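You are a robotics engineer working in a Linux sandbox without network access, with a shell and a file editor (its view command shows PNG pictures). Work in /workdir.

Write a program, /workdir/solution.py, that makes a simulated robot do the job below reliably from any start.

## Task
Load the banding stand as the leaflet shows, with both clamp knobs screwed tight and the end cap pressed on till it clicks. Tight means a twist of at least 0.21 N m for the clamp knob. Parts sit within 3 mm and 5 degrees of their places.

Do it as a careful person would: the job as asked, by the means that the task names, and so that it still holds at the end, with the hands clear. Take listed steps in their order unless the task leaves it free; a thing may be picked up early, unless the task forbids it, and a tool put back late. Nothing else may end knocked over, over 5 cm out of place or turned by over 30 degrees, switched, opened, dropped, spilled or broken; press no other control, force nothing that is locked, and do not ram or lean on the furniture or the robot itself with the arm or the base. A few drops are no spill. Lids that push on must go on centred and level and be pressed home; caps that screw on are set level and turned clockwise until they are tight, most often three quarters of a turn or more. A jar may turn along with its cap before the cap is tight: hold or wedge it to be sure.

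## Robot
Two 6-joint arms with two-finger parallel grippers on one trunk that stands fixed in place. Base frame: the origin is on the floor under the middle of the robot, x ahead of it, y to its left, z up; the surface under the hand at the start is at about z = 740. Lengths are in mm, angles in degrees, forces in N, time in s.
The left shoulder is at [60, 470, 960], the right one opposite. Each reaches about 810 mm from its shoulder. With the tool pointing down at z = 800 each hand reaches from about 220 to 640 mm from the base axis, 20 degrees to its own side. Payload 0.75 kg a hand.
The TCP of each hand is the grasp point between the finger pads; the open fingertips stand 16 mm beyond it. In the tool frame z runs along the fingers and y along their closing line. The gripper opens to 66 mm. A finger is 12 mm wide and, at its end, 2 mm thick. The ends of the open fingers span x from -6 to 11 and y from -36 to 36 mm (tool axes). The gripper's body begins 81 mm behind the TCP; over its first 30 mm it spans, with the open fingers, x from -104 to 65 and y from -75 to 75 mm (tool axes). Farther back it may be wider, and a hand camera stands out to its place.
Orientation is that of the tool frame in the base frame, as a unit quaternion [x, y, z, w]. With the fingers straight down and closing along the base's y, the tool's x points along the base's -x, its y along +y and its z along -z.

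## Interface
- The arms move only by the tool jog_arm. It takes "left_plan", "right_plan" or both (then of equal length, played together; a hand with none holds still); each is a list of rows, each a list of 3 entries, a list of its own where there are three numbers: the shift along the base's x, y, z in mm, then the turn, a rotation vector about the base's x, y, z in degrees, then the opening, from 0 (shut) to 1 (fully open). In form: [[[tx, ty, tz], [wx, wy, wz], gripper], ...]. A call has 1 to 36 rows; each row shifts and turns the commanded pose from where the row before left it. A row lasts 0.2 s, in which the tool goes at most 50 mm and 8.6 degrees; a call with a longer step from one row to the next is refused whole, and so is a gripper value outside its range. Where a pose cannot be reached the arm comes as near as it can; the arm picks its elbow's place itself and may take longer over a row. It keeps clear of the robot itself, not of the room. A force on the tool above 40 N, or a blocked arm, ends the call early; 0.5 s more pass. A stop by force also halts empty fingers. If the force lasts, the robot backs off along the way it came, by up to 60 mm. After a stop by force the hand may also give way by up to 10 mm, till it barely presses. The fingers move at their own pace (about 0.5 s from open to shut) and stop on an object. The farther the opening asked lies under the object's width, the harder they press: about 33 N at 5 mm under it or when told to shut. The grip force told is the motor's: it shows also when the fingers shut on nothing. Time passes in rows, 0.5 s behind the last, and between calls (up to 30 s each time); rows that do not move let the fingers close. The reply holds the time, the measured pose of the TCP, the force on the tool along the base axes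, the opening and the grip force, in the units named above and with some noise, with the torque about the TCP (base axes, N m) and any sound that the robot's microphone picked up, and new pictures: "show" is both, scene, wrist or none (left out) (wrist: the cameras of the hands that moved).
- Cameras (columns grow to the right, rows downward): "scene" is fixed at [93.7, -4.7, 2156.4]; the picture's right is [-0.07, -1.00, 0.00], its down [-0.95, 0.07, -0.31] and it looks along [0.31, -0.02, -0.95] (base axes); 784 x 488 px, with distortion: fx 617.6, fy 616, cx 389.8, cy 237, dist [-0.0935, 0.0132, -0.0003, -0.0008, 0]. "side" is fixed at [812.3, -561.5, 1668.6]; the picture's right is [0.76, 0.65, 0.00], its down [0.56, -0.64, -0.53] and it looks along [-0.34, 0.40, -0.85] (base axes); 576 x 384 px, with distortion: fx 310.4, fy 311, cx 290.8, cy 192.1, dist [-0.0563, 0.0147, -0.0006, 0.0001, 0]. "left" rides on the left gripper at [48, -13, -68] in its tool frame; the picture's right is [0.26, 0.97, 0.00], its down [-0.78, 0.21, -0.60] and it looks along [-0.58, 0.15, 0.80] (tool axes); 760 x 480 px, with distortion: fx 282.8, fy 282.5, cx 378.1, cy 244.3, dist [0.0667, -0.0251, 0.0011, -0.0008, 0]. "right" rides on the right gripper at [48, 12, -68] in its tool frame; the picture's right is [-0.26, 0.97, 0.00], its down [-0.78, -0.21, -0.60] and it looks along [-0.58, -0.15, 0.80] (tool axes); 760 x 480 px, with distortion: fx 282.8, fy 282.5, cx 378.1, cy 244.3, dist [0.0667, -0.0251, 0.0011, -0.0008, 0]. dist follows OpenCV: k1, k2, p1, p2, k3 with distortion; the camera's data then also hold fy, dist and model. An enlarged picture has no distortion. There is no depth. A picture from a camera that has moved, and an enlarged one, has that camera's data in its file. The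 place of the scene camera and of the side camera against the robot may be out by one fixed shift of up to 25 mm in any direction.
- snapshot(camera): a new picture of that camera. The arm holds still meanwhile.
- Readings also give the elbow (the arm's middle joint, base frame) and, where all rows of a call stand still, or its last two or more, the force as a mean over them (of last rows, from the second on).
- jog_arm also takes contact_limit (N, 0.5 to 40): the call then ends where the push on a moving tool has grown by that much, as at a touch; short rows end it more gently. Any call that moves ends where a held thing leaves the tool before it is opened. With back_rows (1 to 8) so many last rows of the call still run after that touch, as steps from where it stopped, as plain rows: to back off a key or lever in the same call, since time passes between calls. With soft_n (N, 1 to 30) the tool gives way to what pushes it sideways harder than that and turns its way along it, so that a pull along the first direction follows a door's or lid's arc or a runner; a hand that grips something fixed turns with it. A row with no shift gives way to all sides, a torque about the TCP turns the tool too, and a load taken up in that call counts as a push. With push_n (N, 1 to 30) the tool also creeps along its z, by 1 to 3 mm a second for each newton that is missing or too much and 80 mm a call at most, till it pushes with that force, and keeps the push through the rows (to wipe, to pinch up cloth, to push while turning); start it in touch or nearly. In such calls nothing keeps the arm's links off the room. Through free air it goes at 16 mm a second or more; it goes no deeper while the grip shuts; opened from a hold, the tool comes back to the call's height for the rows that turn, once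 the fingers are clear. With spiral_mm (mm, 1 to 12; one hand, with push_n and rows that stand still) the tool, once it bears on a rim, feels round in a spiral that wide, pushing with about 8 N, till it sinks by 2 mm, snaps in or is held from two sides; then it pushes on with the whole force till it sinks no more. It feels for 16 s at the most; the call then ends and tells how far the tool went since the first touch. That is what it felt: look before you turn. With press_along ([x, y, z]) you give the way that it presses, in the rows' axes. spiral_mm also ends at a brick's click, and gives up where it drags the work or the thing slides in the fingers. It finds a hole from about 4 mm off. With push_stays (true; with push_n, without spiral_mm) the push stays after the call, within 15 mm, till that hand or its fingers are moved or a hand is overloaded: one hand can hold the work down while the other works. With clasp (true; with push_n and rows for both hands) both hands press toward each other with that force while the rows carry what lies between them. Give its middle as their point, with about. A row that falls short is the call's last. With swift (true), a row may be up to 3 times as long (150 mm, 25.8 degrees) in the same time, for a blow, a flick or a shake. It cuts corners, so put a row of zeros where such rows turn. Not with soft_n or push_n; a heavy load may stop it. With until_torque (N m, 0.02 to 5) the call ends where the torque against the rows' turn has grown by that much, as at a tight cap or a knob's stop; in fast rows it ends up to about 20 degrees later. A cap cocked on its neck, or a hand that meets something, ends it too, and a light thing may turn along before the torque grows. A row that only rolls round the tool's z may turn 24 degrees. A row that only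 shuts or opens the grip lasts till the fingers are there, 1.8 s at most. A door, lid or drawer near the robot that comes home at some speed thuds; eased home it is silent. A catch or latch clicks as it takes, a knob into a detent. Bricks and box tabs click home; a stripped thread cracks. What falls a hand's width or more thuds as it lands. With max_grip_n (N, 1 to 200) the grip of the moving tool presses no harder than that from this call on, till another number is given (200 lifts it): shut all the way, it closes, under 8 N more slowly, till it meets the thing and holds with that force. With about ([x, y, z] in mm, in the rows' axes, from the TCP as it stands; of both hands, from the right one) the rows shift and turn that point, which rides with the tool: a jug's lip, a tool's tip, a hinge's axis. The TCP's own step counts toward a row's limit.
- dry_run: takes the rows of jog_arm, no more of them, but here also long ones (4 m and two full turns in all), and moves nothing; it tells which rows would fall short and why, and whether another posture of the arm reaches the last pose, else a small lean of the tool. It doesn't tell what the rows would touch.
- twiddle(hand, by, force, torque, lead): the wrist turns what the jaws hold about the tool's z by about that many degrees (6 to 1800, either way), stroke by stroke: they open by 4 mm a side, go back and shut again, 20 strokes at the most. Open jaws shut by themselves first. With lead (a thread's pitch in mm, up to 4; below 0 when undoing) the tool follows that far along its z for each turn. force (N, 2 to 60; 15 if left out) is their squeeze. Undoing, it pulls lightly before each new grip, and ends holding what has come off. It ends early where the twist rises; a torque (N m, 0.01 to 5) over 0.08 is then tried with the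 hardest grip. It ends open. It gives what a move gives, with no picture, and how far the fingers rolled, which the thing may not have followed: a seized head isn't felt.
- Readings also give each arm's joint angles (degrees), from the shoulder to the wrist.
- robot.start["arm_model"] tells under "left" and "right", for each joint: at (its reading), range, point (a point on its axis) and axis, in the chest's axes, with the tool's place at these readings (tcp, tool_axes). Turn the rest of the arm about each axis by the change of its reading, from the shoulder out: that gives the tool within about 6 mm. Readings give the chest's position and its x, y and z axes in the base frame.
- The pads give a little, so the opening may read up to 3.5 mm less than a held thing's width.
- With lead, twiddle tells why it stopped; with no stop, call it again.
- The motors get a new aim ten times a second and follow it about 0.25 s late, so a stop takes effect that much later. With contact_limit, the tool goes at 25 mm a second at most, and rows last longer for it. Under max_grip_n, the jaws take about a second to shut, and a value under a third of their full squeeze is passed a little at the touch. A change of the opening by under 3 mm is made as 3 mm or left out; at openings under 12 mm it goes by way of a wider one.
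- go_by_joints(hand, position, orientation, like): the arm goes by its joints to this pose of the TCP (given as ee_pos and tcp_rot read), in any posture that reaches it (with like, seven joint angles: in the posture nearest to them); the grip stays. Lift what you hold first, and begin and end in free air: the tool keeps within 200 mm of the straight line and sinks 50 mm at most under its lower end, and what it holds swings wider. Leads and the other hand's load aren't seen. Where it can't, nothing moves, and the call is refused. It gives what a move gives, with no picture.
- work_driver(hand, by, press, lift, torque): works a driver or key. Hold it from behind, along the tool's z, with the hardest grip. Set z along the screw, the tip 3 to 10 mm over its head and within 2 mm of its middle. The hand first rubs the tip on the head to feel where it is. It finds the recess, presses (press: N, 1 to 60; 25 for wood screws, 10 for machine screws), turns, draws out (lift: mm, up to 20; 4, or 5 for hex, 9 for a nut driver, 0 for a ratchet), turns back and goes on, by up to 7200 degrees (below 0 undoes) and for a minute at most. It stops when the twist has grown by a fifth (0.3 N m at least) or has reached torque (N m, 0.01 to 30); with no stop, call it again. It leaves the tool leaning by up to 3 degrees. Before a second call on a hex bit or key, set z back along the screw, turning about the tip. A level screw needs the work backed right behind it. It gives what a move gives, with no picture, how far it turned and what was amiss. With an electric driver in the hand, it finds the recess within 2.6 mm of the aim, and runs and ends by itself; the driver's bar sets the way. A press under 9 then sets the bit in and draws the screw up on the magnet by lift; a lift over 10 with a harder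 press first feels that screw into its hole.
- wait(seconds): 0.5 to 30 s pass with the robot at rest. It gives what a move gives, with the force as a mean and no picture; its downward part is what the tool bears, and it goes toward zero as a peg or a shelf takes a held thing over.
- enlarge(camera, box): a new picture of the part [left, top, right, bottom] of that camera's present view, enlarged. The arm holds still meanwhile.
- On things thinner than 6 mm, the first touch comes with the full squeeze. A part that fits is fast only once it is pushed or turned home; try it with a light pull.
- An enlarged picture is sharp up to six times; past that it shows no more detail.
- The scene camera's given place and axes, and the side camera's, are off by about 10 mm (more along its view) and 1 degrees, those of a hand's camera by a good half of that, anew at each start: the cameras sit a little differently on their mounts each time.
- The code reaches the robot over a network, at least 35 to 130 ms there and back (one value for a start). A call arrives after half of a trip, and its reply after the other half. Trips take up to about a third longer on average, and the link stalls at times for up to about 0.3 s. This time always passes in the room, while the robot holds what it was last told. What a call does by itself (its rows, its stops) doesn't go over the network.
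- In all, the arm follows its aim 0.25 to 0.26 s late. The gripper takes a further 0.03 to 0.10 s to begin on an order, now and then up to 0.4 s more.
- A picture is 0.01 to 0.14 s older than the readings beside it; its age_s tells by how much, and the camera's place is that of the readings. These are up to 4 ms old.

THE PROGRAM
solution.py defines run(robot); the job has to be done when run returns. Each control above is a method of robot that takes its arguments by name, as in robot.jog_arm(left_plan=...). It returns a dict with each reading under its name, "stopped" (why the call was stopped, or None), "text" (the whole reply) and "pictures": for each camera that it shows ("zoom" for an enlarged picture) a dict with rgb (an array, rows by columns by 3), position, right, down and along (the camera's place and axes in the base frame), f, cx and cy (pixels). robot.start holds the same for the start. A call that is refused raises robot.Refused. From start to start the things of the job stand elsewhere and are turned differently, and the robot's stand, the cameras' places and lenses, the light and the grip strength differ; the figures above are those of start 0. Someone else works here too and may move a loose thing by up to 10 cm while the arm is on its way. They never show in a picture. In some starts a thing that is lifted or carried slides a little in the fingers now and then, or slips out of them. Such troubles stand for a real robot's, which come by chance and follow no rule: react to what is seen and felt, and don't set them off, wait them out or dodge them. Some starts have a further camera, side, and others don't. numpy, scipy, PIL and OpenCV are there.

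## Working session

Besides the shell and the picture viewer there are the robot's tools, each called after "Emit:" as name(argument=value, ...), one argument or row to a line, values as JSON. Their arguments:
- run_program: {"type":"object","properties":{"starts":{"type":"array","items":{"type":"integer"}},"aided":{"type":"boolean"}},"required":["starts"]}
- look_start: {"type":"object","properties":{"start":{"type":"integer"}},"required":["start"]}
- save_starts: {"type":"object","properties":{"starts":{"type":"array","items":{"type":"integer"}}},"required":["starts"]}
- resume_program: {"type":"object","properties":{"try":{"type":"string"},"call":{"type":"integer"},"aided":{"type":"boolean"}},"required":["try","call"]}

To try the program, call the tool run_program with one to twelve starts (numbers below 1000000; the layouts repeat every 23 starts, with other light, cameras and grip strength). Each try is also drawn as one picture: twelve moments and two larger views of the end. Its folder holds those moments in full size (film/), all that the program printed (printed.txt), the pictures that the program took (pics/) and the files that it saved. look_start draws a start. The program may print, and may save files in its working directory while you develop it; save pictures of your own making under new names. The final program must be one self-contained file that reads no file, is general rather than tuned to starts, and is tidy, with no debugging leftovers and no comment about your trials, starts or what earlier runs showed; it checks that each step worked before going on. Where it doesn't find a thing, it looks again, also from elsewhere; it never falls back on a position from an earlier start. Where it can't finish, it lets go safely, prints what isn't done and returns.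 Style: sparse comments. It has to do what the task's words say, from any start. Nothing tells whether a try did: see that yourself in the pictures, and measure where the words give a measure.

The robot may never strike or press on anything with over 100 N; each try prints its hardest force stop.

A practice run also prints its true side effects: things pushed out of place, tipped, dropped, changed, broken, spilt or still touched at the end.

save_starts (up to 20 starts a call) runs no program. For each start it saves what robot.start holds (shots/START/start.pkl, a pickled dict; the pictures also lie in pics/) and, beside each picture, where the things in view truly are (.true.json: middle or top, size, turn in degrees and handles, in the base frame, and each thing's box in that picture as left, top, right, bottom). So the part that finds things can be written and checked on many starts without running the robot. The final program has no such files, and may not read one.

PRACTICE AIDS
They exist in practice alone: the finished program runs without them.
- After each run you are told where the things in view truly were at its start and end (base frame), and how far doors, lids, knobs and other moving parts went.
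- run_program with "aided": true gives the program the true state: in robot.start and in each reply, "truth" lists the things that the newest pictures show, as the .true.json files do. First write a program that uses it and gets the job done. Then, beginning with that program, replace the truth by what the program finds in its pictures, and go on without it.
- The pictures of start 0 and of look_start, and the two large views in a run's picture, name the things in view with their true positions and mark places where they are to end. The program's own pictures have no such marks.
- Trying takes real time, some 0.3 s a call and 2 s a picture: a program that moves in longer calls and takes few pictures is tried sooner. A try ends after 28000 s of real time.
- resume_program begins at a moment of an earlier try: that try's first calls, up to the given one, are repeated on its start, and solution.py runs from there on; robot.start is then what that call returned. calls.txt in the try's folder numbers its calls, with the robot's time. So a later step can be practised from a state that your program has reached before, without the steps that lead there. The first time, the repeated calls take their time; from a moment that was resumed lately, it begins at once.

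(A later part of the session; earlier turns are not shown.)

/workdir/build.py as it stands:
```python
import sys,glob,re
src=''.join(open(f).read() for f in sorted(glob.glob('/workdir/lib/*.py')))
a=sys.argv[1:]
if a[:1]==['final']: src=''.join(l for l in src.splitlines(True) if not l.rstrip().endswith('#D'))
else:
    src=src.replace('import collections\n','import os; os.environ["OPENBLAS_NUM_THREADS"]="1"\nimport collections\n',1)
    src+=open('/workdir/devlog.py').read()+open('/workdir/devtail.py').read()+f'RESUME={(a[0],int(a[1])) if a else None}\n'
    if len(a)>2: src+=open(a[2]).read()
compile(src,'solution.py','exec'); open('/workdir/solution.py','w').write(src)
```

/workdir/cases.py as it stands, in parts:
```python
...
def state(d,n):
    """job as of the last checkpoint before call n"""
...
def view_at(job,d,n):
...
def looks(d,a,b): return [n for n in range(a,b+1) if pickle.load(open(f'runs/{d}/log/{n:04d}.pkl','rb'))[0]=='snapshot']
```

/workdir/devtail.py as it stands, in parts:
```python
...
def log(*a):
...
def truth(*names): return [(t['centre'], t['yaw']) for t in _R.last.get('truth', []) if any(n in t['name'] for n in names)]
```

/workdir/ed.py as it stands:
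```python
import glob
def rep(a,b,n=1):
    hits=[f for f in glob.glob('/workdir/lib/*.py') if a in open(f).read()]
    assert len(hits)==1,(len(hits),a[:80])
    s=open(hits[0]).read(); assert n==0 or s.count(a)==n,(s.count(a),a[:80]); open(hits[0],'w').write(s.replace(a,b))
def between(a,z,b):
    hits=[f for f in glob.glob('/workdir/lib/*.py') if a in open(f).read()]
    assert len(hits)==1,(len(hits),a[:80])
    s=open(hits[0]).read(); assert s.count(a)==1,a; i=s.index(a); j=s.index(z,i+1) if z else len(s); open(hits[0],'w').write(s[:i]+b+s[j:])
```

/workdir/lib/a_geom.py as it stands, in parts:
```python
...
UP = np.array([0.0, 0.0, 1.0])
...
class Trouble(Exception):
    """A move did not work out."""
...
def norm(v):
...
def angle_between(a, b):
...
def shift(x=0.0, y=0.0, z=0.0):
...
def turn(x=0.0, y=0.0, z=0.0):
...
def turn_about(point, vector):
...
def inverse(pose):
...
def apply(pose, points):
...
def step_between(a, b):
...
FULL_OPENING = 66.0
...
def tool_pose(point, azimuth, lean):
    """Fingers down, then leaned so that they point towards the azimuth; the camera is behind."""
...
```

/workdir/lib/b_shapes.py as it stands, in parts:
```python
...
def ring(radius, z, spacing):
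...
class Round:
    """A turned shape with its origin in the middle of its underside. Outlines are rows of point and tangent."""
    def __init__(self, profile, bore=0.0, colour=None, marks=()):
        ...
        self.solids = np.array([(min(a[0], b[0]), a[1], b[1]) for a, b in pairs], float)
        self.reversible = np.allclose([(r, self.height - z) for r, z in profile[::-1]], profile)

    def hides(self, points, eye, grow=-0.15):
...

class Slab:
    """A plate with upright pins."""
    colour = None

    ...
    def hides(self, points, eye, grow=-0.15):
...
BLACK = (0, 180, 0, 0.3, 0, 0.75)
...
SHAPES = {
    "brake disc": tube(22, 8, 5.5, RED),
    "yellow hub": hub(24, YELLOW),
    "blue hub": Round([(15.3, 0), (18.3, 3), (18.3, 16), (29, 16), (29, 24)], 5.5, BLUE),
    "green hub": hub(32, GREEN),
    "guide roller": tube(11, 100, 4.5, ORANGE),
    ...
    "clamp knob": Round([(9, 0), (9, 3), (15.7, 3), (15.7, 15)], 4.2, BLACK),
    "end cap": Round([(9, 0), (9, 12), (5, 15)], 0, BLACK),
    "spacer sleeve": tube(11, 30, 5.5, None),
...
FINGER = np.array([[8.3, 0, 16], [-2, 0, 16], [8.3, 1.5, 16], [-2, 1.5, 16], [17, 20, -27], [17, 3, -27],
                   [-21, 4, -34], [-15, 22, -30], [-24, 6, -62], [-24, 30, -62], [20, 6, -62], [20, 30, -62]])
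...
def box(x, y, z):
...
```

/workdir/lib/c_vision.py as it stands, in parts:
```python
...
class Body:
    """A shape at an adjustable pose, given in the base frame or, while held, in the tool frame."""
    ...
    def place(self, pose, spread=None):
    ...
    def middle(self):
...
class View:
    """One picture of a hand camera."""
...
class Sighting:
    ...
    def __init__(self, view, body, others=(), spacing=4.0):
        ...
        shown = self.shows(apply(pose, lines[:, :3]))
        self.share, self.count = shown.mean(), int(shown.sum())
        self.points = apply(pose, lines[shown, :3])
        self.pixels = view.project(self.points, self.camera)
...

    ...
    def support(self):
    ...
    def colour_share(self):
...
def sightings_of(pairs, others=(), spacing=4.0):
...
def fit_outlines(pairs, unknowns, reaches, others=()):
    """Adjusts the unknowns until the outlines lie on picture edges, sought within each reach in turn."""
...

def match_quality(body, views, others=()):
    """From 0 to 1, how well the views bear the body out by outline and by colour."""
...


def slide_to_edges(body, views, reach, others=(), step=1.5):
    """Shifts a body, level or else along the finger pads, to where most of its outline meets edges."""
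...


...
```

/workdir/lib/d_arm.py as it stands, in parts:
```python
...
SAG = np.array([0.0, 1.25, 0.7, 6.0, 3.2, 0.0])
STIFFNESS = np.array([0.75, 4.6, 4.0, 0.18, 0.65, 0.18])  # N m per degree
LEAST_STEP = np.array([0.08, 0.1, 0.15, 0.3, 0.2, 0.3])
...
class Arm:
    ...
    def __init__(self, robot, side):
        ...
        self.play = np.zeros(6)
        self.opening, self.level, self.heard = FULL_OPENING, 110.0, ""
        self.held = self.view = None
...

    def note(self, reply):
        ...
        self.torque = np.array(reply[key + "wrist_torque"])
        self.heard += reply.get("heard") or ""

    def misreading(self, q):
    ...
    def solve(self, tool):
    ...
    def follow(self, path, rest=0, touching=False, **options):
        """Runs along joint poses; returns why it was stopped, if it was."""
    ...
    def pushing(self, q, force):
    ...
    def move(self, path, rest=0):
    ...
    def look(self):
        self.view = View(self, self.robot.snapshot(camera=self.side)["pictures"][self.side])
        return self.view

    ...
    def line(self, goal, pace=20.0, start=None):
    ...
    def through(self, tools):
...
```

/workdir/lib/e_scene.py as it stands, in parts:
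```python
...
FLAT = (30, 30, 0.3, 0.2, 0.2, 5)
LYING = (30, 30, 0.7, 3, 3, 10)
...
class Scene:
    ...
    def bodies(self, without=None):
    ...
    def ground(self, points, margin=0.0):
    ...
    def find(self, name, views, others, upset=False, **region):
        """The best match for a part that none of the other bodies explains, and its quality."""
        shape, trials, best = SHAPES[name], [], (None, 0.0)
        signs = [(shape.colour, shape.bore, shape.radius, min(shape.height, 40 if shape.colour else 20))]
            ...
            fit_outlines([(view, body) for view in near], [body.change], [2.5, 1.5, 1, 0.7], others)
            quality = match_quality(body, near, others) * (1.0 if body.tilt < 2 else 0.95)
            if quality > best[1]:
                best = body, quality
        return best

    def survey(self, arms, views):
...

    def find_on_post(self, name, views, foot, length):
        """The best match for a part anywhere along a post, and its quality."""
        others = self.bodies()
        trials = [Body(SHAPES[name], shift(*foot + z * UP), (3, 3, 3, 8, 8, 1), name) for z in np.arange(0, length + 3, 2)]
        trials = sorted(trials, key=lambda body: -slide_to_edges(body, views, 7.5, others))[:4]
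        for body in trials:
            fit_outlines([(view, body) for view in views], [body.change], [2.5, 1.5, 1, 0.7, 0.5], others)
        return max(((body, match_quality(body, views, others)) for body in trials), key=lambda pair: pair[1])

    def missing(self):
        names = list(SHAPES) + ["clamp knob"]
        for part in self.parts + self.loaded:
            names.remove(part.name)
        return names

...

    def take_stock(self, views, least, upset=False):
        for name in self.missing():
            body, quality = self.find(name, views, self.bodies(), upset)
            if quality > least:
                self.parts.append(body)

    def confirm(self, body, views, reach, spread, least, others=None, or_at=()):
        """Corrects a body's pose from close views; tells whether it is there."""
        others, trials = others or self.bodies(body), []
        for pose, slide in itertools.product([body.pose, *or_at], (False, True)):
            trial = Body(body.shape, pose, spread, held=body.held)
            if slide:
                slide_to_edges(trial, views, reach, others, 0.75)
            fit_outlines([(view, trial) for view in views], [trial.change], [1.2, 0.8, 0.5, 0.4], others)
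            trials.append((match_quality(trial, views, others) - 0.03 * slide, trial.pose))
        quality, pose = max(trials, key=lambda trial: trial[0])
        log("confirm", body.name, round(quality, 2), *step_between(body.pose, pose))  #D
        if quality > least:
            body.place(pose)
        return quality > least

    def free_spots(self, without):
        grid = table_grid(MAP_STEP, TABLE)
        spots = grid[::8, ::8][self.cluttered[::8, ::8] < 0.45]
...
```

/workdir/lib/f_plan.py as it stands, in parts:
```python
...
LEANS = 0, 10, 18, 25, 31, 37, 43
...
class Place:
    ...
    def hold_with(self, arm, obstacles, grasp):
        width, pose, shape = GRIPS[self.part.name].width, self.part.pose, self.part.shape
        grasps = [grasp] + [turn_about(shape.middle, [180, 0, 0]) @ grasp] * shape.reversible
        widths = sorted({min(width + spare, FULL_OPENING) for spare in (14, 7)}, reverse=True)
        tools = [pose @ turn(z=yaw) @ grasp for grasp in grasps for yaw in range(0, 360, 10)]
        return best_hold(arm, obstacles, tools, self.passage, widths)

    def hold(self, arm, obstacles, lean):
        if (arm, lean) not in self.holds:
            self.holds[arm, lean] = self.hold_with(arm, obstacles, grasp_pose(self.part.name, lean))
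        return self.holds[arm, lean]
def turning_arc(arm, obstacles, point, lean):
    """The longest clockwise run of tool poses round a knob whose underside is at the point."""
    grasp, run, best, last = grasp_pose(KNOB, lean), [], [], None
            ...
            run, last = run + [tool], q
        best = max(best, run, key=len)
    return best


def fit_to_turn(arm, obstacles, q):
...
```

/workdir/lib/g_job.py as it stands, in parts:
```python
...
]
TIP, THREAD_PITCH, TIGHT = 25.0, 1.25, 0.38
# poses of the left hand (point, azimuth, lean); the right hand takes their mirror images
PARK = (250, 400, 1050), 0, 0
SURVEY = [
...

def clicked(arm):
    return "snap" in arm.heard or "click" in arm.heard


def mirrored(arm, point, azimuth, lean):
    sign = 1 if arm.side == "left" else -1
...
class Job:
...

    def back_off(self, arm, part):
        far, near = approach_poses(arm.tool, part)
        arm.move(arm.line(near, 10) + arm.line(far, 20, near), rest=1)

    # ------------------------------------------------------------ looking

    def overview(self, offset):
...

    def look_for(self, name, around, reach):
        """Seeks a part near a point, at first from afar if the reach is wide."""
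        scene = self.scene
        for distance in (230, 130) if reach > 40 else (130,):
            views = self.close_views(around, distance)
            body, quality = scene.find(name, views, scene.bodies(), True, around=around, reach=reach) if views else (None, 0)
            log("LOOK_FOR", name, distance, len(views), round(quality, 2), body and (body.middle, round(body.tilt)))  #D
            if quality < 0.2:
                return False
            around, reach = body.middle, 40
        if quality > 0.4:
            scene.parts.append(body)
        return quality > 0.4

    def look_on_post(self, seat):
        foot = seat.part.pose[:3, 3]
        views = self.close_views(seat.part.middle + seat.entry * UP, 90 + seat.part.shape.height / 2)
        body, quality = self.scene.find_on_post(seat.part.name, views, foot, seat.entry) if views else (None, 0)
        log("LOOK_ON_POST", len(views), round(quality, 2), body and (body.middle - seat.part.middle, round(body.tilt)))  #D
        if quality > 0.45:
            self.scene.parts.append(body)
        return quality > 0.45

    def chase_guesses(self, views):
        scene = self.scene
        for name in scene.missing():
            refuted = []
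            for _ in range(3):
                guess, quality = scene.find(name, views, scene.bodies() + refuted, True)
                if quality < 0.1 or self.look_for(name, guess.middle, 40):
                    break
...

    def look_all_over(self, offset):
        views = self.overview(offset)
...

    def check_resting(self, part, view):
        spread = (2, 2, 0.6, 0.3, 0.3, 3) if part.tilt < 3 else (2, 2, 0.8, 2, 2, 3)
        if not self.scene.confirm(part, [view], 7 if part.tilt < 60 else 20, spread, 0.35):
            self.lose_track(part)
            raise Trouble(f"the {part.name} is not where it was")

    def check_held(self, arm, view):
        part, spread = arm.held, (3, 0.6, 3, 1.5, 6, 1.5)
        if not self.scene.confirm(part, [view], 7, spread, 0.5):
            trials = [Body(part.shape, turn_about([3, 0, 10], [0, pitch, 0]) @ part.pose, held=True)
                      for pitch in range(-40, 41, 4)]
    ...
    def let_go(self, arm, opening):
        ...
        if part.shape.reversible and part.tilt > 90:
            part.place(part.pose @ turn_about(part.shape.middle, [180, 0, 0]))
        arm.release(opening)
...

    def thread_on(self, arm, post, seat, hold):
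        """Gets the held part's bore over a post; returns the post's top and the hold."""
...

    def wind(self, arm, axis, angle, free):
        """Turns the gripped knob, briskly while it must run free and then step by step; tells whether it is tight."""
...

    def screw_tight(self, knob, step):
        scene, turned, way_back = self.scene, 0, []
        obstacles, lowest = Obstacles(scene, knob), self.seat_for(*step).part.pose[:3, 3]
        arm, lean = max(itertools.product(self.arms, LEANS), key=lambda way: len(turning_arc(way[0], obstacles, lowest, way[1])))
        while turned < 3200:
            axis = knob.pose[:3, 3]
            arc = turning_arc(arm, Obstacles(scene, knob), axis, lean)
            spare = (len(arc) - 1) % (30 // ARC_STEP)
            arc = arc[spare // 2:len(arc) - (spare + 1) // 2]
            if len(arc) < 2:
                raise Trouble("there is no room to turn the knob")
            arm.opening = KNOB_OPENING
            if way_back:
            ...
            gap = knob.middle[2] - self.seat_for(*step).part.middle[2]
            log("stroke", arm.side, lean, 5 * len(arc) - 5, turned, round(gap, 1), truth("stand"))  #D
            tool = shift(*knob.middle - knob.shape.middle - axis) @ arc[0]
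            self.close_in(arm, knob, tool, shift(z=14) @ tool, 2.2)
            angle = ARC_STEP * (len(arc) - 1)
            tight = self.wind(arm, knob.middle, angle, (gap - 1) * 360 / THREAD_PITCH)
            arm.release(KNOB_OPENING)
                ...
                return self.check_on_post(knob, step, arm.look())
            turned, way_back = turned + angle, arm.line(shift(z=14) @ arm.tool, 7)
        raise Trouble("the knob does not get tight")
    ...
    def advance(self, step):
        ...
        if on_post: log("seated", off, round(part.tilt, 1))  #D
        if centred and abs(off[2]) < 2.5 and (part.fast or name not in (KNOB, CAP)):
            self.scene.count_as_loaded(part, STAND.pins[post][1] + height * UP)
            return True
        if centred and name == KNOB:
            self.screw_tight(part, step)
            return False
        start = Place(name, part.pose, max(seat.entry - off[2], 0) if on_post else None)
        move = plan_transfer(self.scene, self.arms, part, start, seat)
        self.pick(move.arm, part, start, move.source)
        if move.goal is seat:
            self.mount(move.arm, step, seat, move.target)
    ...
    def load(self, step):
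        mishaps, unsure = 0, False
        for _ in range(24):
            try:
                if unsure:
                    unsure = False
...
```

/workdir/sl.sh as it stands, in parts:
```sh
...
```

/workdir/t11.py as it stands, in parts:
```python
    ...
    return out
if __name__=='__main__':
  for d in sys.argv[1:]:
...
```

```bash
cd /workdir && cp -r lib old/lib_019 && cat > x/e2.py <<'E'
from ed import *
rep('[0.75, 4.6, 4.0, 0.18, 0.65, 0.18]','[3.0, 5.2, 6.3, 0.8, 1.9, 0.15]')
rep('''class Slab:
    """A plate with upright pins."""''','''class Dome(Round):
    """A cap with a blind bore, whose rounded top shows an edge only against what lies behind it."""

    def __init__(self, profile, bore, colour):
        super().__init__(profile, 0.0, colour)
        self.rings = profile[:-1] + [(bore, 0)]

    def outline(self, eye, spacing):
        (wide, low), (narrow, high) = self.profile[-2:]
        crown = ring(narrow, high, spacing)
        sight = eye - crown[:, :3]
        slope = (crown[:, :2] * sight[:, :2]).sum(1) * (high - low) / narrow + (wide - narrow) * sight[:, 2]
        skyline = (slope * sight[:, 2] < 0) & ~self.hides(crown[:, :3], eye)
        return np.vstack([super().outline(eye, spacing), crown[skyline]])


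class Slab:
    """A plate with upright pins."""''')
rep('"end cap": Round([(9, 0), (9, 12), (5, 15)], 0, BLACK)','"end cap": Dome([(9, 0), (9, 12), (5, 15)], 4.2, BLACK)')
rep('''        self.reversible = np.allclose(''','''        self.flip = turn_about(self.middle, [180, 0, 0])
        self.reversible = np.allclose(''')
rep('[turn_about(shape.middle, [180, 0, 0]) @ grasp]','[shape.flip @ grasp]')
rep('part.pose @ turn_about(part.shape.middle, [180, 0, 0])','part.pose @ part.shape.flip')
rep('''        self.share, self.count = shown.mean(), int(shown.sum())
''','''        self.share, self.count, self.length = shown.mean(), int(shown.sum()), len(lines) / self.scale
''')
between('def match_quality(','def slide_to_edges(','''Match = collections.namedtuple("Match", "body quality merit")
NO_MATCH = Match(None, 0.0, 0.0)


def match(body, views, others, by_colour=True):
    """How well the views bear a body out: its quality from 0 to 1, and a merit that favours a rich outline."""
    seen = sightings_of([(view, body) for view in views], others)
    weights = np.array([s.share for s in seen])
    if weights.sum() < 0.1:
        return NO_MATCH
    quality, length = np.average([(s.support(), s.length) for s in seen], 0, weights)
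    if by_colour and body.shape.colour:
        quality *= min(1.0, 0.3 + 1.4 * np.average([s.colour_share() for s in seen], weights=weights))
    return Match(body, quality, quality * math.sqrt(length))


def best_match(matches):
    return max(matches, key=lambda found: found.merit, default=NO_MATCH)


''')
rep('''        """The best match for a part that none of the other bodies explains, and its quality."""
        shape, trials, best = SHAPES[name], [], (None, 0.0)''','''        """The best match for a part that none of the other bodies explains."""
        shape, trials, matches = SHAPES[name], [], []''')
rep('''            quality = match_quality(body, near, others) * (1.0 if body.tilt < 2 else 0.95)
            if quality > best[1]:
                best = body, quality
        return best
''','''            found = match(body, near, others)
            matches.append(found._replace(merit=found.merit * (1.0 if body.tilt < 2 else 0.95)))
        return best_match(matches)
''')
between('    def find_on_post(','    def missing(','''    def find_on_post(self, name, views, foot, length):
        """The best match for a part along a post, or fallen beside it."""
        shape, others, free = SHAPES[name], self.bodies(), (3, 3, 3, 8, 8, 8)
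        poses = [shift(z=z) for z in np.arange(0, length + 3, 2)]
        for yaw, (out, lean) in itertools.product(range(0, 360, 30), ((0.55, 30), (1.35, 0))):
            poses.append(turn(z=yaw) @ shift(out * shape.radius, 0, shape.radius * lean / 100) @ turn(y=lean))
        poses += [pose @ shape.flip for pose in poses if not shape.reversible]
        trials = [Body(shape, shift(*foot) @ pose, free, name) for pose in poses]
        trials = sorted(trials, key=lambda body: -slide_to_edges(body, views, 7.5, others))[:8]
        for body in trials:
            fit_outlines([(view, body) for view in views], [body.change], [2.5, 1.5, 1, 0.7, 0.5], others)
        return best_match(match(body, views, others) for body in trials)

''')
rep('''            body, quality = self.find(name, views, self.bodies(), upset)
            if quality > least:
                self.parts.append(body)''','''            found = self.find(name, views, self.bodies(), upset)
            if found.quality > least:
                self.parts.append(found.body)''')
between('    def confirm(','    def free_spots(','''    def confirm(self, body, views, reach, spread, least, others=None, or_at=()):
        """Corrects a body's pose from close views; tells whether it is there."""
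        others, matches = others or self.bodies(body), []
        for pose, slide in itertools.product([body.pose, *or_at], (False, True)):
            trial = Body(body.shape, pose, spread, held=body.held)
            if slide:
                slide_to_edges(trial, views, reach, others, 0.75)
            fit_outlines([(view, trial) for view in views], [trial.change], [1.2, 0.8, 0.5, 0.4], others)
            found = match(trial, views, others, False)
            matches.append(found._replace(merit=found.merit * (0.96 if matches else 1.0)))
        found = best_match(matches)
        log("confirm", body.name, round(found.quality, 2), *([found.body.middle - body.middle, round(angle_between(body.pose[:3, 2], found.body.pose[:3, 2]), 1)] if found.body else []), [round(m.merit / (found.merit + 1e-9) * 100) for m in matches])  #D
        if found.quality > least:
            body.place(found.body.pose)
        return found.quality > least

''')
between('    def look_for(','    def look_all_over(','''    def look_for(self, name, around, reach):
        """Seeks a part near a point, at first from afar if the reach is wide."""
        scene = self.scene
        for distance in (230, 130) if reach > 40 else (130,):
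            views = self.close_views(around, distance)
            found = scene.find(name, views, scene.bodies(), True, around=around, reach=reach) if views else NO_MATCH
            log("LOOK_FOR", name, distance, len(views), round(found.quality, 2), found.body and (found.body.middle, round(found.body.tilt)))  #D
            if found.quality < 0.2:
                return False
            around, reach = found.body.middle, 40
        return scene.accept(found, 0.4)

    def look_on_post(self, seat):
        part = seat.part
        views = self.close_views(part.middle + seat.entry * UP, 90 + part.shape.height / 2)
        found = self.scene.find_on_post(part.name, views, part.pose[:3, 3], seat.entry)
        log("LOOK_ON_POST", len(views), round(found.quality, 2), found.body and (found.body.middle - part.middle, round(found.body.tilt)))  #D
        return self.scene.accept(found, 0.5)

    def chase_guesses(self, views):
        scene = self.scene
        for name in scene.missing():
            refuted = []
            for _ in range(3):
                guess = scene.find(name, views, scene.bodies() + refuted, True)
                if guess.quality < 0.1 or self.look_for(name, guess.body.middle, 40):
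                    break
                refuted.append(guess.body)

''')
rep('''    def take_stock(self, views, least, upset=False):
        for name in self.missing():
            found = self.find(name, views, self.bodies(), upset)
            if found.quality > least:
                self.parts.append(found.body)''','''    def accept(self, found, least):
        if found.quality > least:
            self.parts.append(found.body)
        return found.quality > least

    def take_stock(self, views, least, upset=False):
        for name in self.missing():
            self.accept(self.find(name, views, self.bodies(), upset), least)''')
E
PYTHONPATH=. python x/e2.py && cat > t12.py <<'E'
from cases import *
def flips(d,ns,name,p,tilt):
    job=state(d,ns[0]); sc=job.scene; sc.parts=[b for b in sc.parts if norm(b.middle-p)>15]
    vs=[view_at(job,d,n) for n in looks(d,*ns)]; shape=SHAPES[name]
    f=sc.find(name,vs,sc.bodies(),True,around=np.array(p,float),reach=40)
    out=[]
    for way in (np.eye(4),shape.flip):
        b=Body(shape,shift(*np.array(p)-shape.middle)@way,FLAT) if tilt!=90 else Body(shape,f.body.pose@way,LYING)
        slide_to_edges(b,vs,6,sc.bodies(),.75); fit_outlines([(v,b) for v in vs],[b.change],[1.2,.8,.5,.4]); m=match(b,vs,sc.bodies(),False); out+=[round(float(m.quality),2),round(float(m.merit),2)]
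    print(d,ns,name,len(vs),'true',tilt,'found',round(f.body.tilt),round(f.quality,2),f.body.middle,out)
if __name__=='__main__':
  for ns in ((818,823),(824,829),(831,831),(833,833)): flips('019_start6',ns,KNOB,(326,-90.5,747.5),180)
  for ns in ((385,385),(387,392),(393,398),(400,400),(402,402)): flips('019_start5',ns,CAP,(658,-513,755.5),0)
  for ns in ((482,487),(488,493),(495,495),(497,497)): flips('019_start5',ns,CAP,(326,-89.5,747.5),180)
  for ns in ((415,415),(417,417)): flips('019_start5',ns,CAP,(392,-219,749),90)
  for d,ns,name in (('019_start6',(390,390),KNOB),('019_start6',(392,392),KNOB),('019_start3',(339,339),CAP),('019_start3',(341,341),CAP),('019_start2',(575,576),KNOB),('019_start2',(577,578),KNOB)):
    job=state(d,ns[0]); ns=(looks(d,ns[0]-1,ns[1]+1)[0],)*2; v=view_at(job,d,ns[0]); flips(d,ns,name,min((b.middle for b in job.scene.parts if b.name==name),key=lambda m:norm(m-v.pose[:3,3])),0)
  job=state('019_start6',410); job.scene.parts=[b for b in job.scene.parts if b.middle[2]<800]; seat=job.seat_for(*LEAFLET[10]); t=time.time()
  f=job.scene.find_on_post(KNOB,[view_at(job,'019_start6',n) for n in looks('019_start6',411,416)],seat.part.pose[:3,3],seat.entry); print(f.quality,f.body.middle,f.body.tilt,time.time()-t)
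E
python t12.py
```

```text
019_start6 (818, 823) clamp knob 3 true 180 found 0 0.84 [326.05 -90.44 747.42] [0.84, 5.82, 0.69, 5.9]
019_start6 (824, 829) clamp knob 3 true 180 found 180 0.66 [326.06 -90.38 747.73] [0.76, 5.25, 0.66, 5.57]
019_start6 (831, 831) clamp knob 1 true 180 found 180 0.69 [325.72 -90.05 747.48] [0.57, 3.95, 0.69, 5.79]
019_start6 (833, 833) clamp knob 1 true 180 found 180 0.6 [325.55 -89.75 747.44] [0.43, 3.0, 0.6, 5.05]
019_start5 (385, 385) end cap 1 true 0 found 0 0.87 [ 658.72 -514.57  755.47] [0.87, 4.47, 0.63, 3.61]
019_start5 (387, 392) end cap 3 true 0 found 0 0.87 [ 658.75 -513.64  755.61] [0.88, 4.33, 0.63, 3.56]
019_start5 (393, 398) end cap 3 true 0 found 0 0.71 [ 658.55 -513.38  755.71] [0.71, 3.62, 0.58, 3.3]
019_start5 (400, 400) end cap 1 true 0 found 0 0.96 [ 659.03 -512.24  755.37] [0.96, 4.86, 0.53, 3.05]
019_start5 (402, 402) end cap 1 true 0 found 0 0.91 [ 658.5  -512.87  755.89] [0.91, 4.75, 0.43, 2.52]
019_start5 (482, 487) end cap 3 true 180 found 180 0.73 [325.96 -89.73 747.49] [0.76, 3.73, 0.73, 4.17]
019_start5 (488, 493) end cap 3 true 180 found 180 0.8 [326.35 -89.59 747.86] [0.57, 2.92, 0.8, 4.51]
019_start5 (495, 495) end cap 1 true 180 found 180 0.87 [323.52 -88.53 747.64] [0.61, 3.17, 0.87, 4.95]
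019_start5 (497, 497) end cap 1 true 180 found 180 0.88 [324.68 -90.34 747.86] [0.5, 2.61, 0.89, 5.24]
019_start5 (415, 415) end cap 1 true 90 found 87 0.8 [ 390.6  -216.43  748.7 ] [0.8, 4.74, 0.73, 3.81]
019_start5 (417, 417) end cap 1 true 90 found 88 0.75 [ 390.63 -216.59  748.72] [0.74, 4.39, 0.71, 3.74]
019_start6 (389, 389) clamp knob 1 true 0 found 32 0.79 [ 626.28 -308.66  749.26] [0.4, 2.75, 0.29, 2.43]
019_start6 (391, 391) clamp knob 1 true 0 found 33 0.74 [ 625.91 -308.89  751.11] [0.32, 2.18, 0.21, 1.77]
019_start3 (339, 339) end cap 1 true 0 found 0 0.95 [ 579.08 -335.67  755.46] [0.95, 4.95, 0.7, 4.04]
019_start3 (341, 341) end cap 1 true 0 found 0 0.95 [ 579.28 -336.13  755.54] [0.94, 4.85, 0.55, 3.16]
019_start2 (576, 576) clamp knob 1 true 0 found 0 0.77 [564.02 375.24 755.46] [0.77, 5.27, 0.42, 3.56]
019_start2 (576, 576) clamp knob 1 true 0 found 0 0.77 [564.02 375.24 755.46] [0.77, 5.27, 0.42, 3.56]
0.722497312919978 [ 430.38 -190.49  843.16] 32.98177038127698 0.8207073211669922
```

```bash
cd /workdir && cat > x/e3.py <<'E'
from ed import *
between('    def check_resting(','    def check_held(','''    def check_resting(self, part, view):
        spread = (2, 2, 0.6, 0.3, 0.3, 3) if abs(part.tilt - 90) > 87 else (2, 2, 0.8, 2, 2, 3)
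        axis, flipped = part.pose[:3, 2], [part.pose @ part.shape.flip] * (part.name in (KNOB, CAP))
        if not self.scene.confirm(part, [view], 20 if abs(part.tilt - 90) < 30 else 7, spread, 0.4, or_at=flipped):
            self.lose_track(part)
            raise Trouble(f"the {part.name} is not where it was")
        if axis @ part.pose[:3, 2] < 0:
            raise Trouble(f"the {part.name} lies the other way round")

''')
between('    def back_off(','    # ------------------------------------------------------------ looking','''    def back_off(self, arm, part):
        far, near = approach_poses(arm.tool, part)
        path = map(arm.solve, subdivided([arm.tool, near], 10)[1:] + subdivided([near, far], 20)[1:])
        arm.move(list(itertools.takewhile(within_limits, path)), rest=1)

''')
between('    def thread_on(','    def wind(','''    def wiggle(self, arm, tool, radius):
        """Circles round a pose, so that a part that bears on a rim finds the way in."""
        circle = [shift(*radius * turn(z=angle)[:3, 0]) @ tool for angle in range(0, 361, 45)]
        arm.follow(arm.through(circle + [tool]), touching=True)

    def thread_on(self, arm, post, seat, hold):
        """Gets the held part's bore over a post; returns the tool pose that brings it to its seat."""
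        part = arm.held
        for attempt in range(7):
            if attempt:
                arm.move(arm.line(shift(z=20) @ arm.tool, 7))
            hold = self.refit(arm, seat, hold)
            self.go(arm, self.viewpoint(arm, post, hold))
            view = arm.look()
            self.check_held(arm, view)
            top = self.aim_at_post(arm, post, view)
            tool = self.tool_for(arm, shift(*top), hold.tool)
            if norm(step_between(hold.tool, tool)[1]) > 8:
                continue
            mouth = apply(inverse(tool), top)
            self.home_in(arm, shift(z=3) @ tool, mouth, 1.2 if part.shape.bore > 5 else 0.7)
            self.lower(arm, shift(z=tool[2, 3] - 4 - arm.tool[2, 3]) @ arm.tool, 3)
            for radius in (1.5,) if part.name == KNOB else (1.5, 2.5):
                log("entry", apply(arm.tool, mouth) - top)  #D
                if apply(arm.tool, mouth)[2] > top[2] - 2.5:
                    self.wiggle(arm, shift(z=-3.5 - radius) @ tool, radius)
            log("entered", apply(arm.tool, mouth) - top, arm.force)  #D
            if self.start_thread(arm, top) if part.name == KNOB else apply(arm.tool, mouth)[2] < top[2] - 2.5:
                return shift(z=-seat.entry) @ tool
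        raise Trouble(f"the {part.name} does not go onto its post")

    def slide_down(self, arm, tool):
        """Lowers the held part along its post in short stages, so that a jam builds up little force."""
        height = arm.tool[2, 3] - tool[2, 3]
        for above in np.linspace(height, -0.5, max(1, math.ceil(height / 20)) + 1)[1:]:
            for radius in (1.5, 3, 3):
                short = self.lower(arm, shift(z=above) @ tool, 7)
                if short < 7:
                    break
                self.wiggle(arm, shift(z=above + short - 5) @ tool, radius)
            else:
                return

    def mount(self, arm, step, seat, hold):
        part, arm.heard = arm.held, ""
        tool = self.thread_on(arm, step[1], seat, hold)
        if part.name != KNOB:
            self.slide_down(arm, tool)
        self.let_go(arm, hold.opening)
        part.fast = part.name == CAP and clicked(arm)
        self.back_off(arm, part)
        self.check_on_post(part, step, arm.look())

    # ------------------------------------------------------------ the cap and the knobs

    def press_home(self, cap, step):
        """Presses on the cap with shut fingers, harder and harder, until it clicks."""
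        obstacles, planned = Obstacles(self.scene, cap), cap.middle
        pokes = [tool_pose(planned + cap.shape.middle, azimuth, lean) @ shift(*-FINGERTIP)
                 for azimuth in range(0, 360, 10) for lean in LEANS[1:]]
        holds = {arm: best_hold(arm, obstacles, pokes, lambda tool: [shift(z=z) @ tool for z in (40, 20, -2)], [0])
                 for arm in self.arms}
        if not any(holds.values()):
            raise Trouble("there is no way to press the end cap")
        arm = min(filter(holds.get, holds), key=lambda arm: holds[arm].cost)
        arm.opening, arm.heard = 0.0, ""
        self.go(arm, shift(z=40) @ holds[arm].tool)
        self.check_on_post(cap, step, arm.look())
        tool = shift(*cap.middle - planned) @ holds[arm].tool
        self.home_in(arm, shift(z=4) @ tool, FINGERTIP, 1.3)
        self.lower(arm, shift(z=-1) @ tool, 3)
        touch = arm.q
        for force in range(3, 42, 3):
            stopped = arm.follow([arm.pushing(touch, force)], touching=True)
            log("press", force, *step_between(tool, arm.tool), arm.force)  #D
            if stopped or clicked(arm) or arm.force[2] > 35 or arm.tool[2, 3] < tool[2, 3] - 5:
                break
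        arm.follow(arm.line(shift(z=40) @ tool, 10), rest=1)
        cap.fast = clicked(arm)
        self.check_on_post(cap, step, arm.look())
        if not cap.fast:
            raise Trouble("the end cap does not click")

    def knob_offset(self, arm, top):
        self.check_held(arm, arm.look())
        log("knob_offset", apply(arm.tool, arm.held.pose[:3, 3]) - top, arm.force)  #D
        return norm((apply(arm.tool, arm.held.pose[:3, 3]) - top)[:2])

    def start_thread(self, arm, top):
        """Gives the held knob its first turn, if it sits on the post; tells whether it stayed there."""
        if self.knob_offset(arm, top) > 1.8:
            return False
        obstacles, tool = Obstacles(self.scene), self.tool_for(arm, shift(*top - 2 * UP), arm.tool)
        path = (arm.solve(screwed(tool, top, angle)) for angle in range(0, 151, ARC_STEP))
        path = list(itertools.takewhile(lambda q: fit_to_turn(arm, obstacles, q), path))
        arm.follow([arm.pushing(q, 2) for q in path], rest=1, touching=True)
        if self.knob_offset(arm, top) < 2.8:
            return True
        arm.follow(path[::-1], touching=True)
        return False

''')
rep('''TIP, THREAD_PITCH, TIGHT = 25.0, 1.25, 0.38
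''','''TIP, THREAD_PITCH, TIGHT = 25.0, 1.25, 0.38
FINGERTIP = np.array([7.0, 0.0, 16.0])
''')
between('    def screw_tight(','            arm.opening = KNOB_OPENING','''    def screw_tight(self, knob, step):
        obstacles, lowest = Obstacles(self.scene, knob), self.seat_for(*step).part.pose[:3, 3]
        arm, sweep = max(((arm, turning_arc(arm, obstacles, lowest, lean)) for arm in self.arms for lean in LEANS),
                         key=lambda way: len(way[1]))
        if len(sweep) < 2:
            raise Trouble("there is no room to turn the knob")
        angle, way_back = ARC_STEP * (len(sweep) - 1), []
        for _ in range(3200 // angle):
            axis = knob.pose[:3, 3]
            arc = [shift(*axis - lowest) @ tool for tool in sweep]
''')
rep('log("stroke", arm.side, lean, 5 * len(arc) - 5, turned, round(gap, 1), truth("stand"))','log("stroke", arm.side, round(angle_between(arc[0][:3, 2], -UP)), angle, _ * angle, round(gap, 1))')
rep('''            angle = ARC_STEP * (len(arc) - 1)
            tight =''','''            tight =''')
rep('turned, way_back = turned + angle, arm.line(shift(z=14) @ arm.tool, 7)','way_back = arm.line(shift(z=14) @ arm.tool, 7)')
rep('''        best = max(best, run, key=len)
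    return best
''','''        best = max(best, run, key=len)
    spare = (len(best) - 1) % (30 // ARC_STEP)
    return best[spare // 2:len(best) - (spare + 1) // 2]
''')
rep('"""The longest clockwise run of tool poses round a knob whose underside is at the point."""','"""The longest clockwise run of tool poses, by whole facets, round a knob whose underside is at the point."""')
rep('''        tools = [pose @ turn(z=yaw) @ grasp for grasp in grasps for yaw in range(0, 360, 10)]
''','''        tools = [pose @ turn(z=yaw) @ grasp for grasp in grasps for yaw in range(0, 360, 10)]
        if abs(self.part.tilt - 90) < 80:
            tips = np.array([apply(tool, box(FINGER[:2, 0], (-width / 2 - 7, width / 2 + 7), [16])) for tool in tools])
            lifts = (obstacles.scene.ground(tips) + 1.2 - tips[..., 2]).max(1).clip(0, 2.5)
            tools = [shift(z=lift) @ tool for lift, tool in zip(lifts, tools)]
''')
rep('''        self.view = View(self, self.robot.snapshot(camera=self.side)["pictures"][self.side])
''','''        reply = self.robot.snapshot(camera=self.side)
        self.view, self.heard = View(self, reply["pictures"][self.side]), self.heard + (reply.get("heard") or "")
''')
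E
PYTHONPATH=. python x/e3.py && python build.py && python lint.py 2>&1 | grep -v -E "unused local|Replay|persistent|said|unused tr|unused sys|experiment" | head; python - <<'E'
from cases import *
print(load('runs/019_start8/log/0059.pkl')[2].keys())
job=state('019_start8',75); sc=job.scene
p=[b for b in sc.parts if b.name=='spacer sleeve'][0]; t=time.time()
plan_transfer(sc,job.arms,p,Place(p.name,p.pose),job.seat_for(*LEAFLET[0])); print(time.time()-t)
E
grep CHECKPOINT runs/019_start3/out.txt | awk '{printf "%s:%s ", $1,$4}'; echo; grep CHECKPOINT runs/019_start1/out.txt | awk '{printf "%s:%s ", $1,$4}'
```

```text
unused press_home
dict_keys(['stopped', 'text', 'taken', 'truth', 'pictures'])
0 plan spacer sleeve right 11.0 direct tilt 86 (6.0, 40, [11, 42, 97, -80, 16, -96]) (3.1, 55, [23, 64, 55, 66, 56, -104])
1.2877776622772217
57:spacer 78:spacer 78:brake 104:brake 104:green 119:green 141:green 141:yellow 151:yellow 176:yellow 213:yellow 213:paper 233:paper 233:film 258:film 258:guide 273:guide 298:guide 298:keeper 316:keeper 316:blue 336:blue 336:end 369:end 395:end 425:end 487:end 514:end 541:end 640:end 641:end 642:end 696:end 696:end 696:end 
57:spacer 78:spacer 78:brake 103:brake 103:green 118:green 143:green 143:yellow 158:yellow 185:yellow 185:paper 206:paper 206:film 229:film 229:guide 258:guide 258:keeper 279:keeper 279:blue 299:blue 299:end 338:end 383:end 495:end 533:end 533:clamp 563:clamp 680:clamp 680:clamp 714:clamp 900:clamp 900:clamp 954:clamp 954:clamp 954:clamp 1008:clamp 1008:clamp 1008:clamp 
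```

```bash
cd /workdir && cat > x/e4.py <<'E'
from ed import *
rep('''        reply = self.robot.snapshot(camera=self.side)
        self.view, self.heard = View(self, reply["pictures"][self.side]), self.heard + (reply.get("heard") or "")
''','''        self.view = View(self, self.robot.snapshot(camera=self.side)["pictures"][self.side])
''')
rep('''def clicked(arm):
    return "snap" in arm.heard or "click" in arm.heard


''','')
rep('''        self.heard += reply.get("heard") or ""
''','''        self.clicked |= any(sound in (reply.get("heard") or "") for sound in ("snap", "click"))
''')
rep('self.opening, self.level, self.heard = FULL_OPENING, 110.0, ""','self.opening, self.level, self.clicked = FULL_OPENING, 110.0, False')
rep('''        part, arm.heard = arm.held, ""
''','''        part = arm.held
''')
rep('''        part.fast = part.name == CAP and clicked(arm)
''','')
rep('arm.opening, arm.heard = 0.0, ""','arm.opening = 0.0')
rep('if stopped or clicked(arm) or','if stopped or arm.clicked or')
rep('''        cap.fast = clicked(arm)
        self.check_on_post(cap, step, arm.look())
        if not cap.fast:''','''        self.check_on_post(cap, step, arm.look())
        if not arm.clicked:''')
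rep('''        if centred and abs(off[2]) < 2.5 and (part.fast or name not in (KNOB, CAP)):
''','''        fast = {KNOB: part.fast, CAP: any(arm.clicked for arm in self.arms)}.get(name, True)
        if centred and abs(off[2]) < 2.5 and fast:
''')
rep('''            self.screw_tight(part, step)
            return False
''','''            self.screw_tight(part, step)
            return False
        if centred and name == CAP:
            self.press_home(part, step)
            return False
''')
rep('''        mishaps, unsure = 0, False
''','''        mishaps, unsure = 0, False
        for arm in self.arms:
            arm.clicked = False
''')
E
PYTHONPATH=. python x/e4.py && sed -i 's/^def restore(d, n): return _U(\(.*\)).load()$/def restore(d, n):\n    out = _U(\1).load()\n    for a in out[0].arms: a.__dict__.setdefault("clicked", False)\n    return out/' devtail.py && python build.py 019_start3 336
```

```text
(no output)
```

Emit:
resume_program(
  try="019_start3",
  call=336,
  aided=true,
)

```text
start 3: the program ran to its end; ended at 1265 s after 477 calls; force stops 0; side effects: none; picture: runs/020_start3/film.png
truly, at the start (base frame, mm): stand base middle [551.0, -43.0, 813.0], turned -89.0 degrees; brake disc middle [525.0, 185.0, 752.0], turned -78.0 degrees; yellow hub middle [495.0, -503.0, 760.0], turned 158.0 degrees; bundling film reel middle [560.0, 404.0, 798.0], turned -158.0 degrees; blue hub middle [506.0, 273.0, 760.0], turned -78.0 degrees; guide roller middle [613.0, 204.0, 798.0], turned -78.0 degrees; spacer sleeve middle [619.0, -353.0, 763.0], turned 96.0 degrees; green hub middle [433.0, 402.0, 762.0], turned 10.0 degrees; paper band roll middle [661.0, -498.0, 760.0], turned -170.0 degrees; keeper disc middle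 [482.0, -381.0, 752.0], turned -60.0 degrees; clamp knob middle [443.0, 322.0, 753.0], turned -174.0 degrees; clamp knob middle [512.0, -236.0, 752.0], turned 23.0 degrees; end cap middle [577.0, -331.0, 755.0], turned 79.0 degrees; hub board middle [565.0, -373.0, 753.0], turned -89.0 degrees
truly, at the end (base frame, mm): stand base middle [550.0, -43.0, 813.0], turned -89.0 degrees; brake disc middle [548.0, 56.0, 758.0], turned 170.0 degrees; yellow hub middle [548.0, 57.0, 774.0], turned 25.0 degrees; bundling film reel middle [547.0, 57.0, 820.0], turned 144.0 degrees; blue hub middle [548.0, 57.0, 866.0], turned -128.0 degrees; guide roller middle [549.0, -43.0, 804.0], turned -153.0 degrees; spacer sleeve middle [552.0, -143.0, 769.0], turned 108.0 degrees; green hub middle [551.0, -144.0, 800.0], turned -1.0 degrees; paper band roll middle [551.0, -144.0, 807.0], turned -105.0 degrees; keeper disc middle [552.0, -143.0, 826.0], turned -81.0 degrees; clamp knob middle [548.0, 57.0, 885.0], turned -152.0 degrees; clamp knob middle [551.0, -143.0, 837.0], turned -116.0 degrees; end cap middle [550.0, -43.0, 862.0], turned 117.0 degrees; hub board middle [565.0, -373.0, 753.0], turned -89.0 degrees; hub board middle [550.0, 283.0, 753.0], turned -78.0 degrees
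The stand is loaded, the end cap has clicked and both knobs are tight.
```

```bash
cd /workdir; bash sl.sh 020_start3 330 900 "confirm|home|lower|viewp|close_in|width|wind|twist" 110 | awk '!/stroke/ || ++n%5==1' | head -50; grep twist runs/020_start3/out.txt | awk '$4>0.2{printf "%s:%s/%s ", $1,$4,$5}'
```

```text
336 plan end cap right 3.7 direct tilt 0 (0.2, 25, [19, 40, 92, -26, 28, 50]) (1.4, 25, [41, 51, 48, 0, 56, 1]
352 entry [1.2 1.2 -0.9]
353 entry [0.1 0.2 -3.2]
353 entered [0.1 0.2 -3.2] [7.2 6.8 -0.8]
358 seated [0.3 0.3 0.8] 0.1
363 press 3 [1. -0.3 1.3] [0.1 -0.4 -0.] [-2. -1.8 4.9]
364 press 6 [0.8 -0.5 1.1] [0. -0.4 -0.] [0.5 0.1 8.]
365 press 9 [0.6 -0.7 0.7] [-0.2 -0.3 -0.] [0.9 0.5 10.6]
366 press 12 [0.7 -0.7 0.5] [-0.2 -0.3 -0.] [1.1 -0.6 15.3]
367 press 15 [1.3 -1.3 0.1] [-0.2 -0.4 0.1] [1.8 0.4 17.8]
368 HEARD snap
368 press 18 [1. -0.6 -0.2] [-0.4 -0.2 0.1] [1. 2.3 16.1]
370 seated [0.4 0. 0.] 0.1
370 plan clamp knob right 5.1 direct tilt 37 (1.1, 6, [30, 48, 73, -7, 61, -57]) (2.0, 31, [26, 41, 74, 30, 46
383 entry [0.2 0.6 -2.1]
384 entered [0.4 0.7 -2.1] [3.9 2.2 0.5]
385 knob_offset [0.5 1.1 -2.3] [3.9 2.2 0.5]
387 knob_offset [0.5 -2.2 -1.8] [-5.7 -5.5 2.3]
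391 seated [0.5 -1.4 4.9] 0.6
393 stroke right 18 150 0 5.4
429 stroke right 18 150 750 2.8
497 stroke right 18 150 1500 0.1
561 seated [-0.2 0.6 -1.6] 0.7
561 plan clamp knob left 6.8 direct tilt 37 (2.8, 6, [-24, 30, 110, 7, 36, 140]) (2.0, 31, [-43, 44, 59, 9, 47
577 entry [1.5 -0.5 -1.9]
578 entered [1.5 -0.4 -2.] [6.7 -6.4 -0.6]
579 knob_offset [1.5 -0.4 -1.8] [6.7 -6.4 -0.6]
581 knob_offset [-0.1 -1.4 -1.8] [-4.4 2.5 -0.5]
585 seated [0.1 -1.4 4.6] 0.9
603 stroke left 31 90 180 5.2
642 stroke left 31 90 630 3.7
677 stroke left 31 90 1080 1.7
743 stroke left 31 90 1530 0.3
812 seated [1. -0.4 -1.4] 0.4
813 END t 1264.6 cpu 24
539:0.28/0.34 540:0.36/0.41 541:0.36/0.39 542:0.33/0.36 543:0.23/0.24 546:0.26/0.26 555:0.37/0.41 556:0.42/0.44 557:0.48/0.51 800:0.25/0.31 801:0.23/0.27 804:0.24/0.32 805:0.34/0.37 806:0.35/0.4 807:0.4/0.48 808:0.44/0.52 
```

```bash
cd /workdir && ls && wc -l lib/*.py && cat build.py && cat sm.sh && cat sl.sh
```

```text
build.py
cal.pkl
cases.py
dev.py
devlog.py
devtail.py
ed.py
fake.py
fin.py
lib
lint.py
m.py
mont.py
old
pics
plot.py
rd.py
runs
shots
sl.sh
sm.sh
snd.py
solution.py
src
start0
t1.py
t10.py
t11.py
t12.py
t2.py
t3.py
t4.py
t5.py
t6.py
t7.py
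t8.py
t9.py
tt.py
v
x
  145 lib/a_geom.py
  190 lib/b_shapes.py
  376 lib/c_vision.py
  171 lib/d_arm.py
  253 lib/e_scene.py
  245 lib/f_plan.py
  591 lib/g_job.py
 1971 total
import sys,glob,re
src=''.join(open(f).read() for f in sorted(glob.glob('/workdir/lib/*.py')))
a=sys.argv[1:]
if a[:1]==['final']: src=''.join(l for l in src.splitlines(True) if not l.rstrip().endswith('#D'))
else:
    src=src.replace('import collections\n','import os; os.environ["OPENBLAS_NUM_THREADS"]="1"\nimport collections\n',1)
    src+=open('/workdir/devlog.py').read()+open('/workdir/devtail.py').read()+f'RESUME={(a[0],int(a[1])) if a else None}\n'
    if len(a)>2: src+=open(a[2]).read()
compile(src,'solution.py','exec'); open('/workdir/solution.py','w').write(src)
for d in /workdir/runs/$1*; do echo "## $(basename $d)"; grep -E "survey|TROUBLE|LOOK_|REVISED|REFIT|HEARD|END|Error|Traceback|STOP${2:+|$2}" $d/out.txt | cut -c1-150; grep -v "^Trying" $d/printed.txt | tail -2; done
awk -v a=$2 -v b=$3 '$1>=a && $1<=b' /workdir/runs/$1/out.txt | grep -v -E "CHECKPOINT${4:+|$4}" | sed 's/  */ /g; s/\[ /[/g; s/ \]/]/g; s/stopped in row/row/; s/the force on the tool//' | cut -c1-${5:-125}
```

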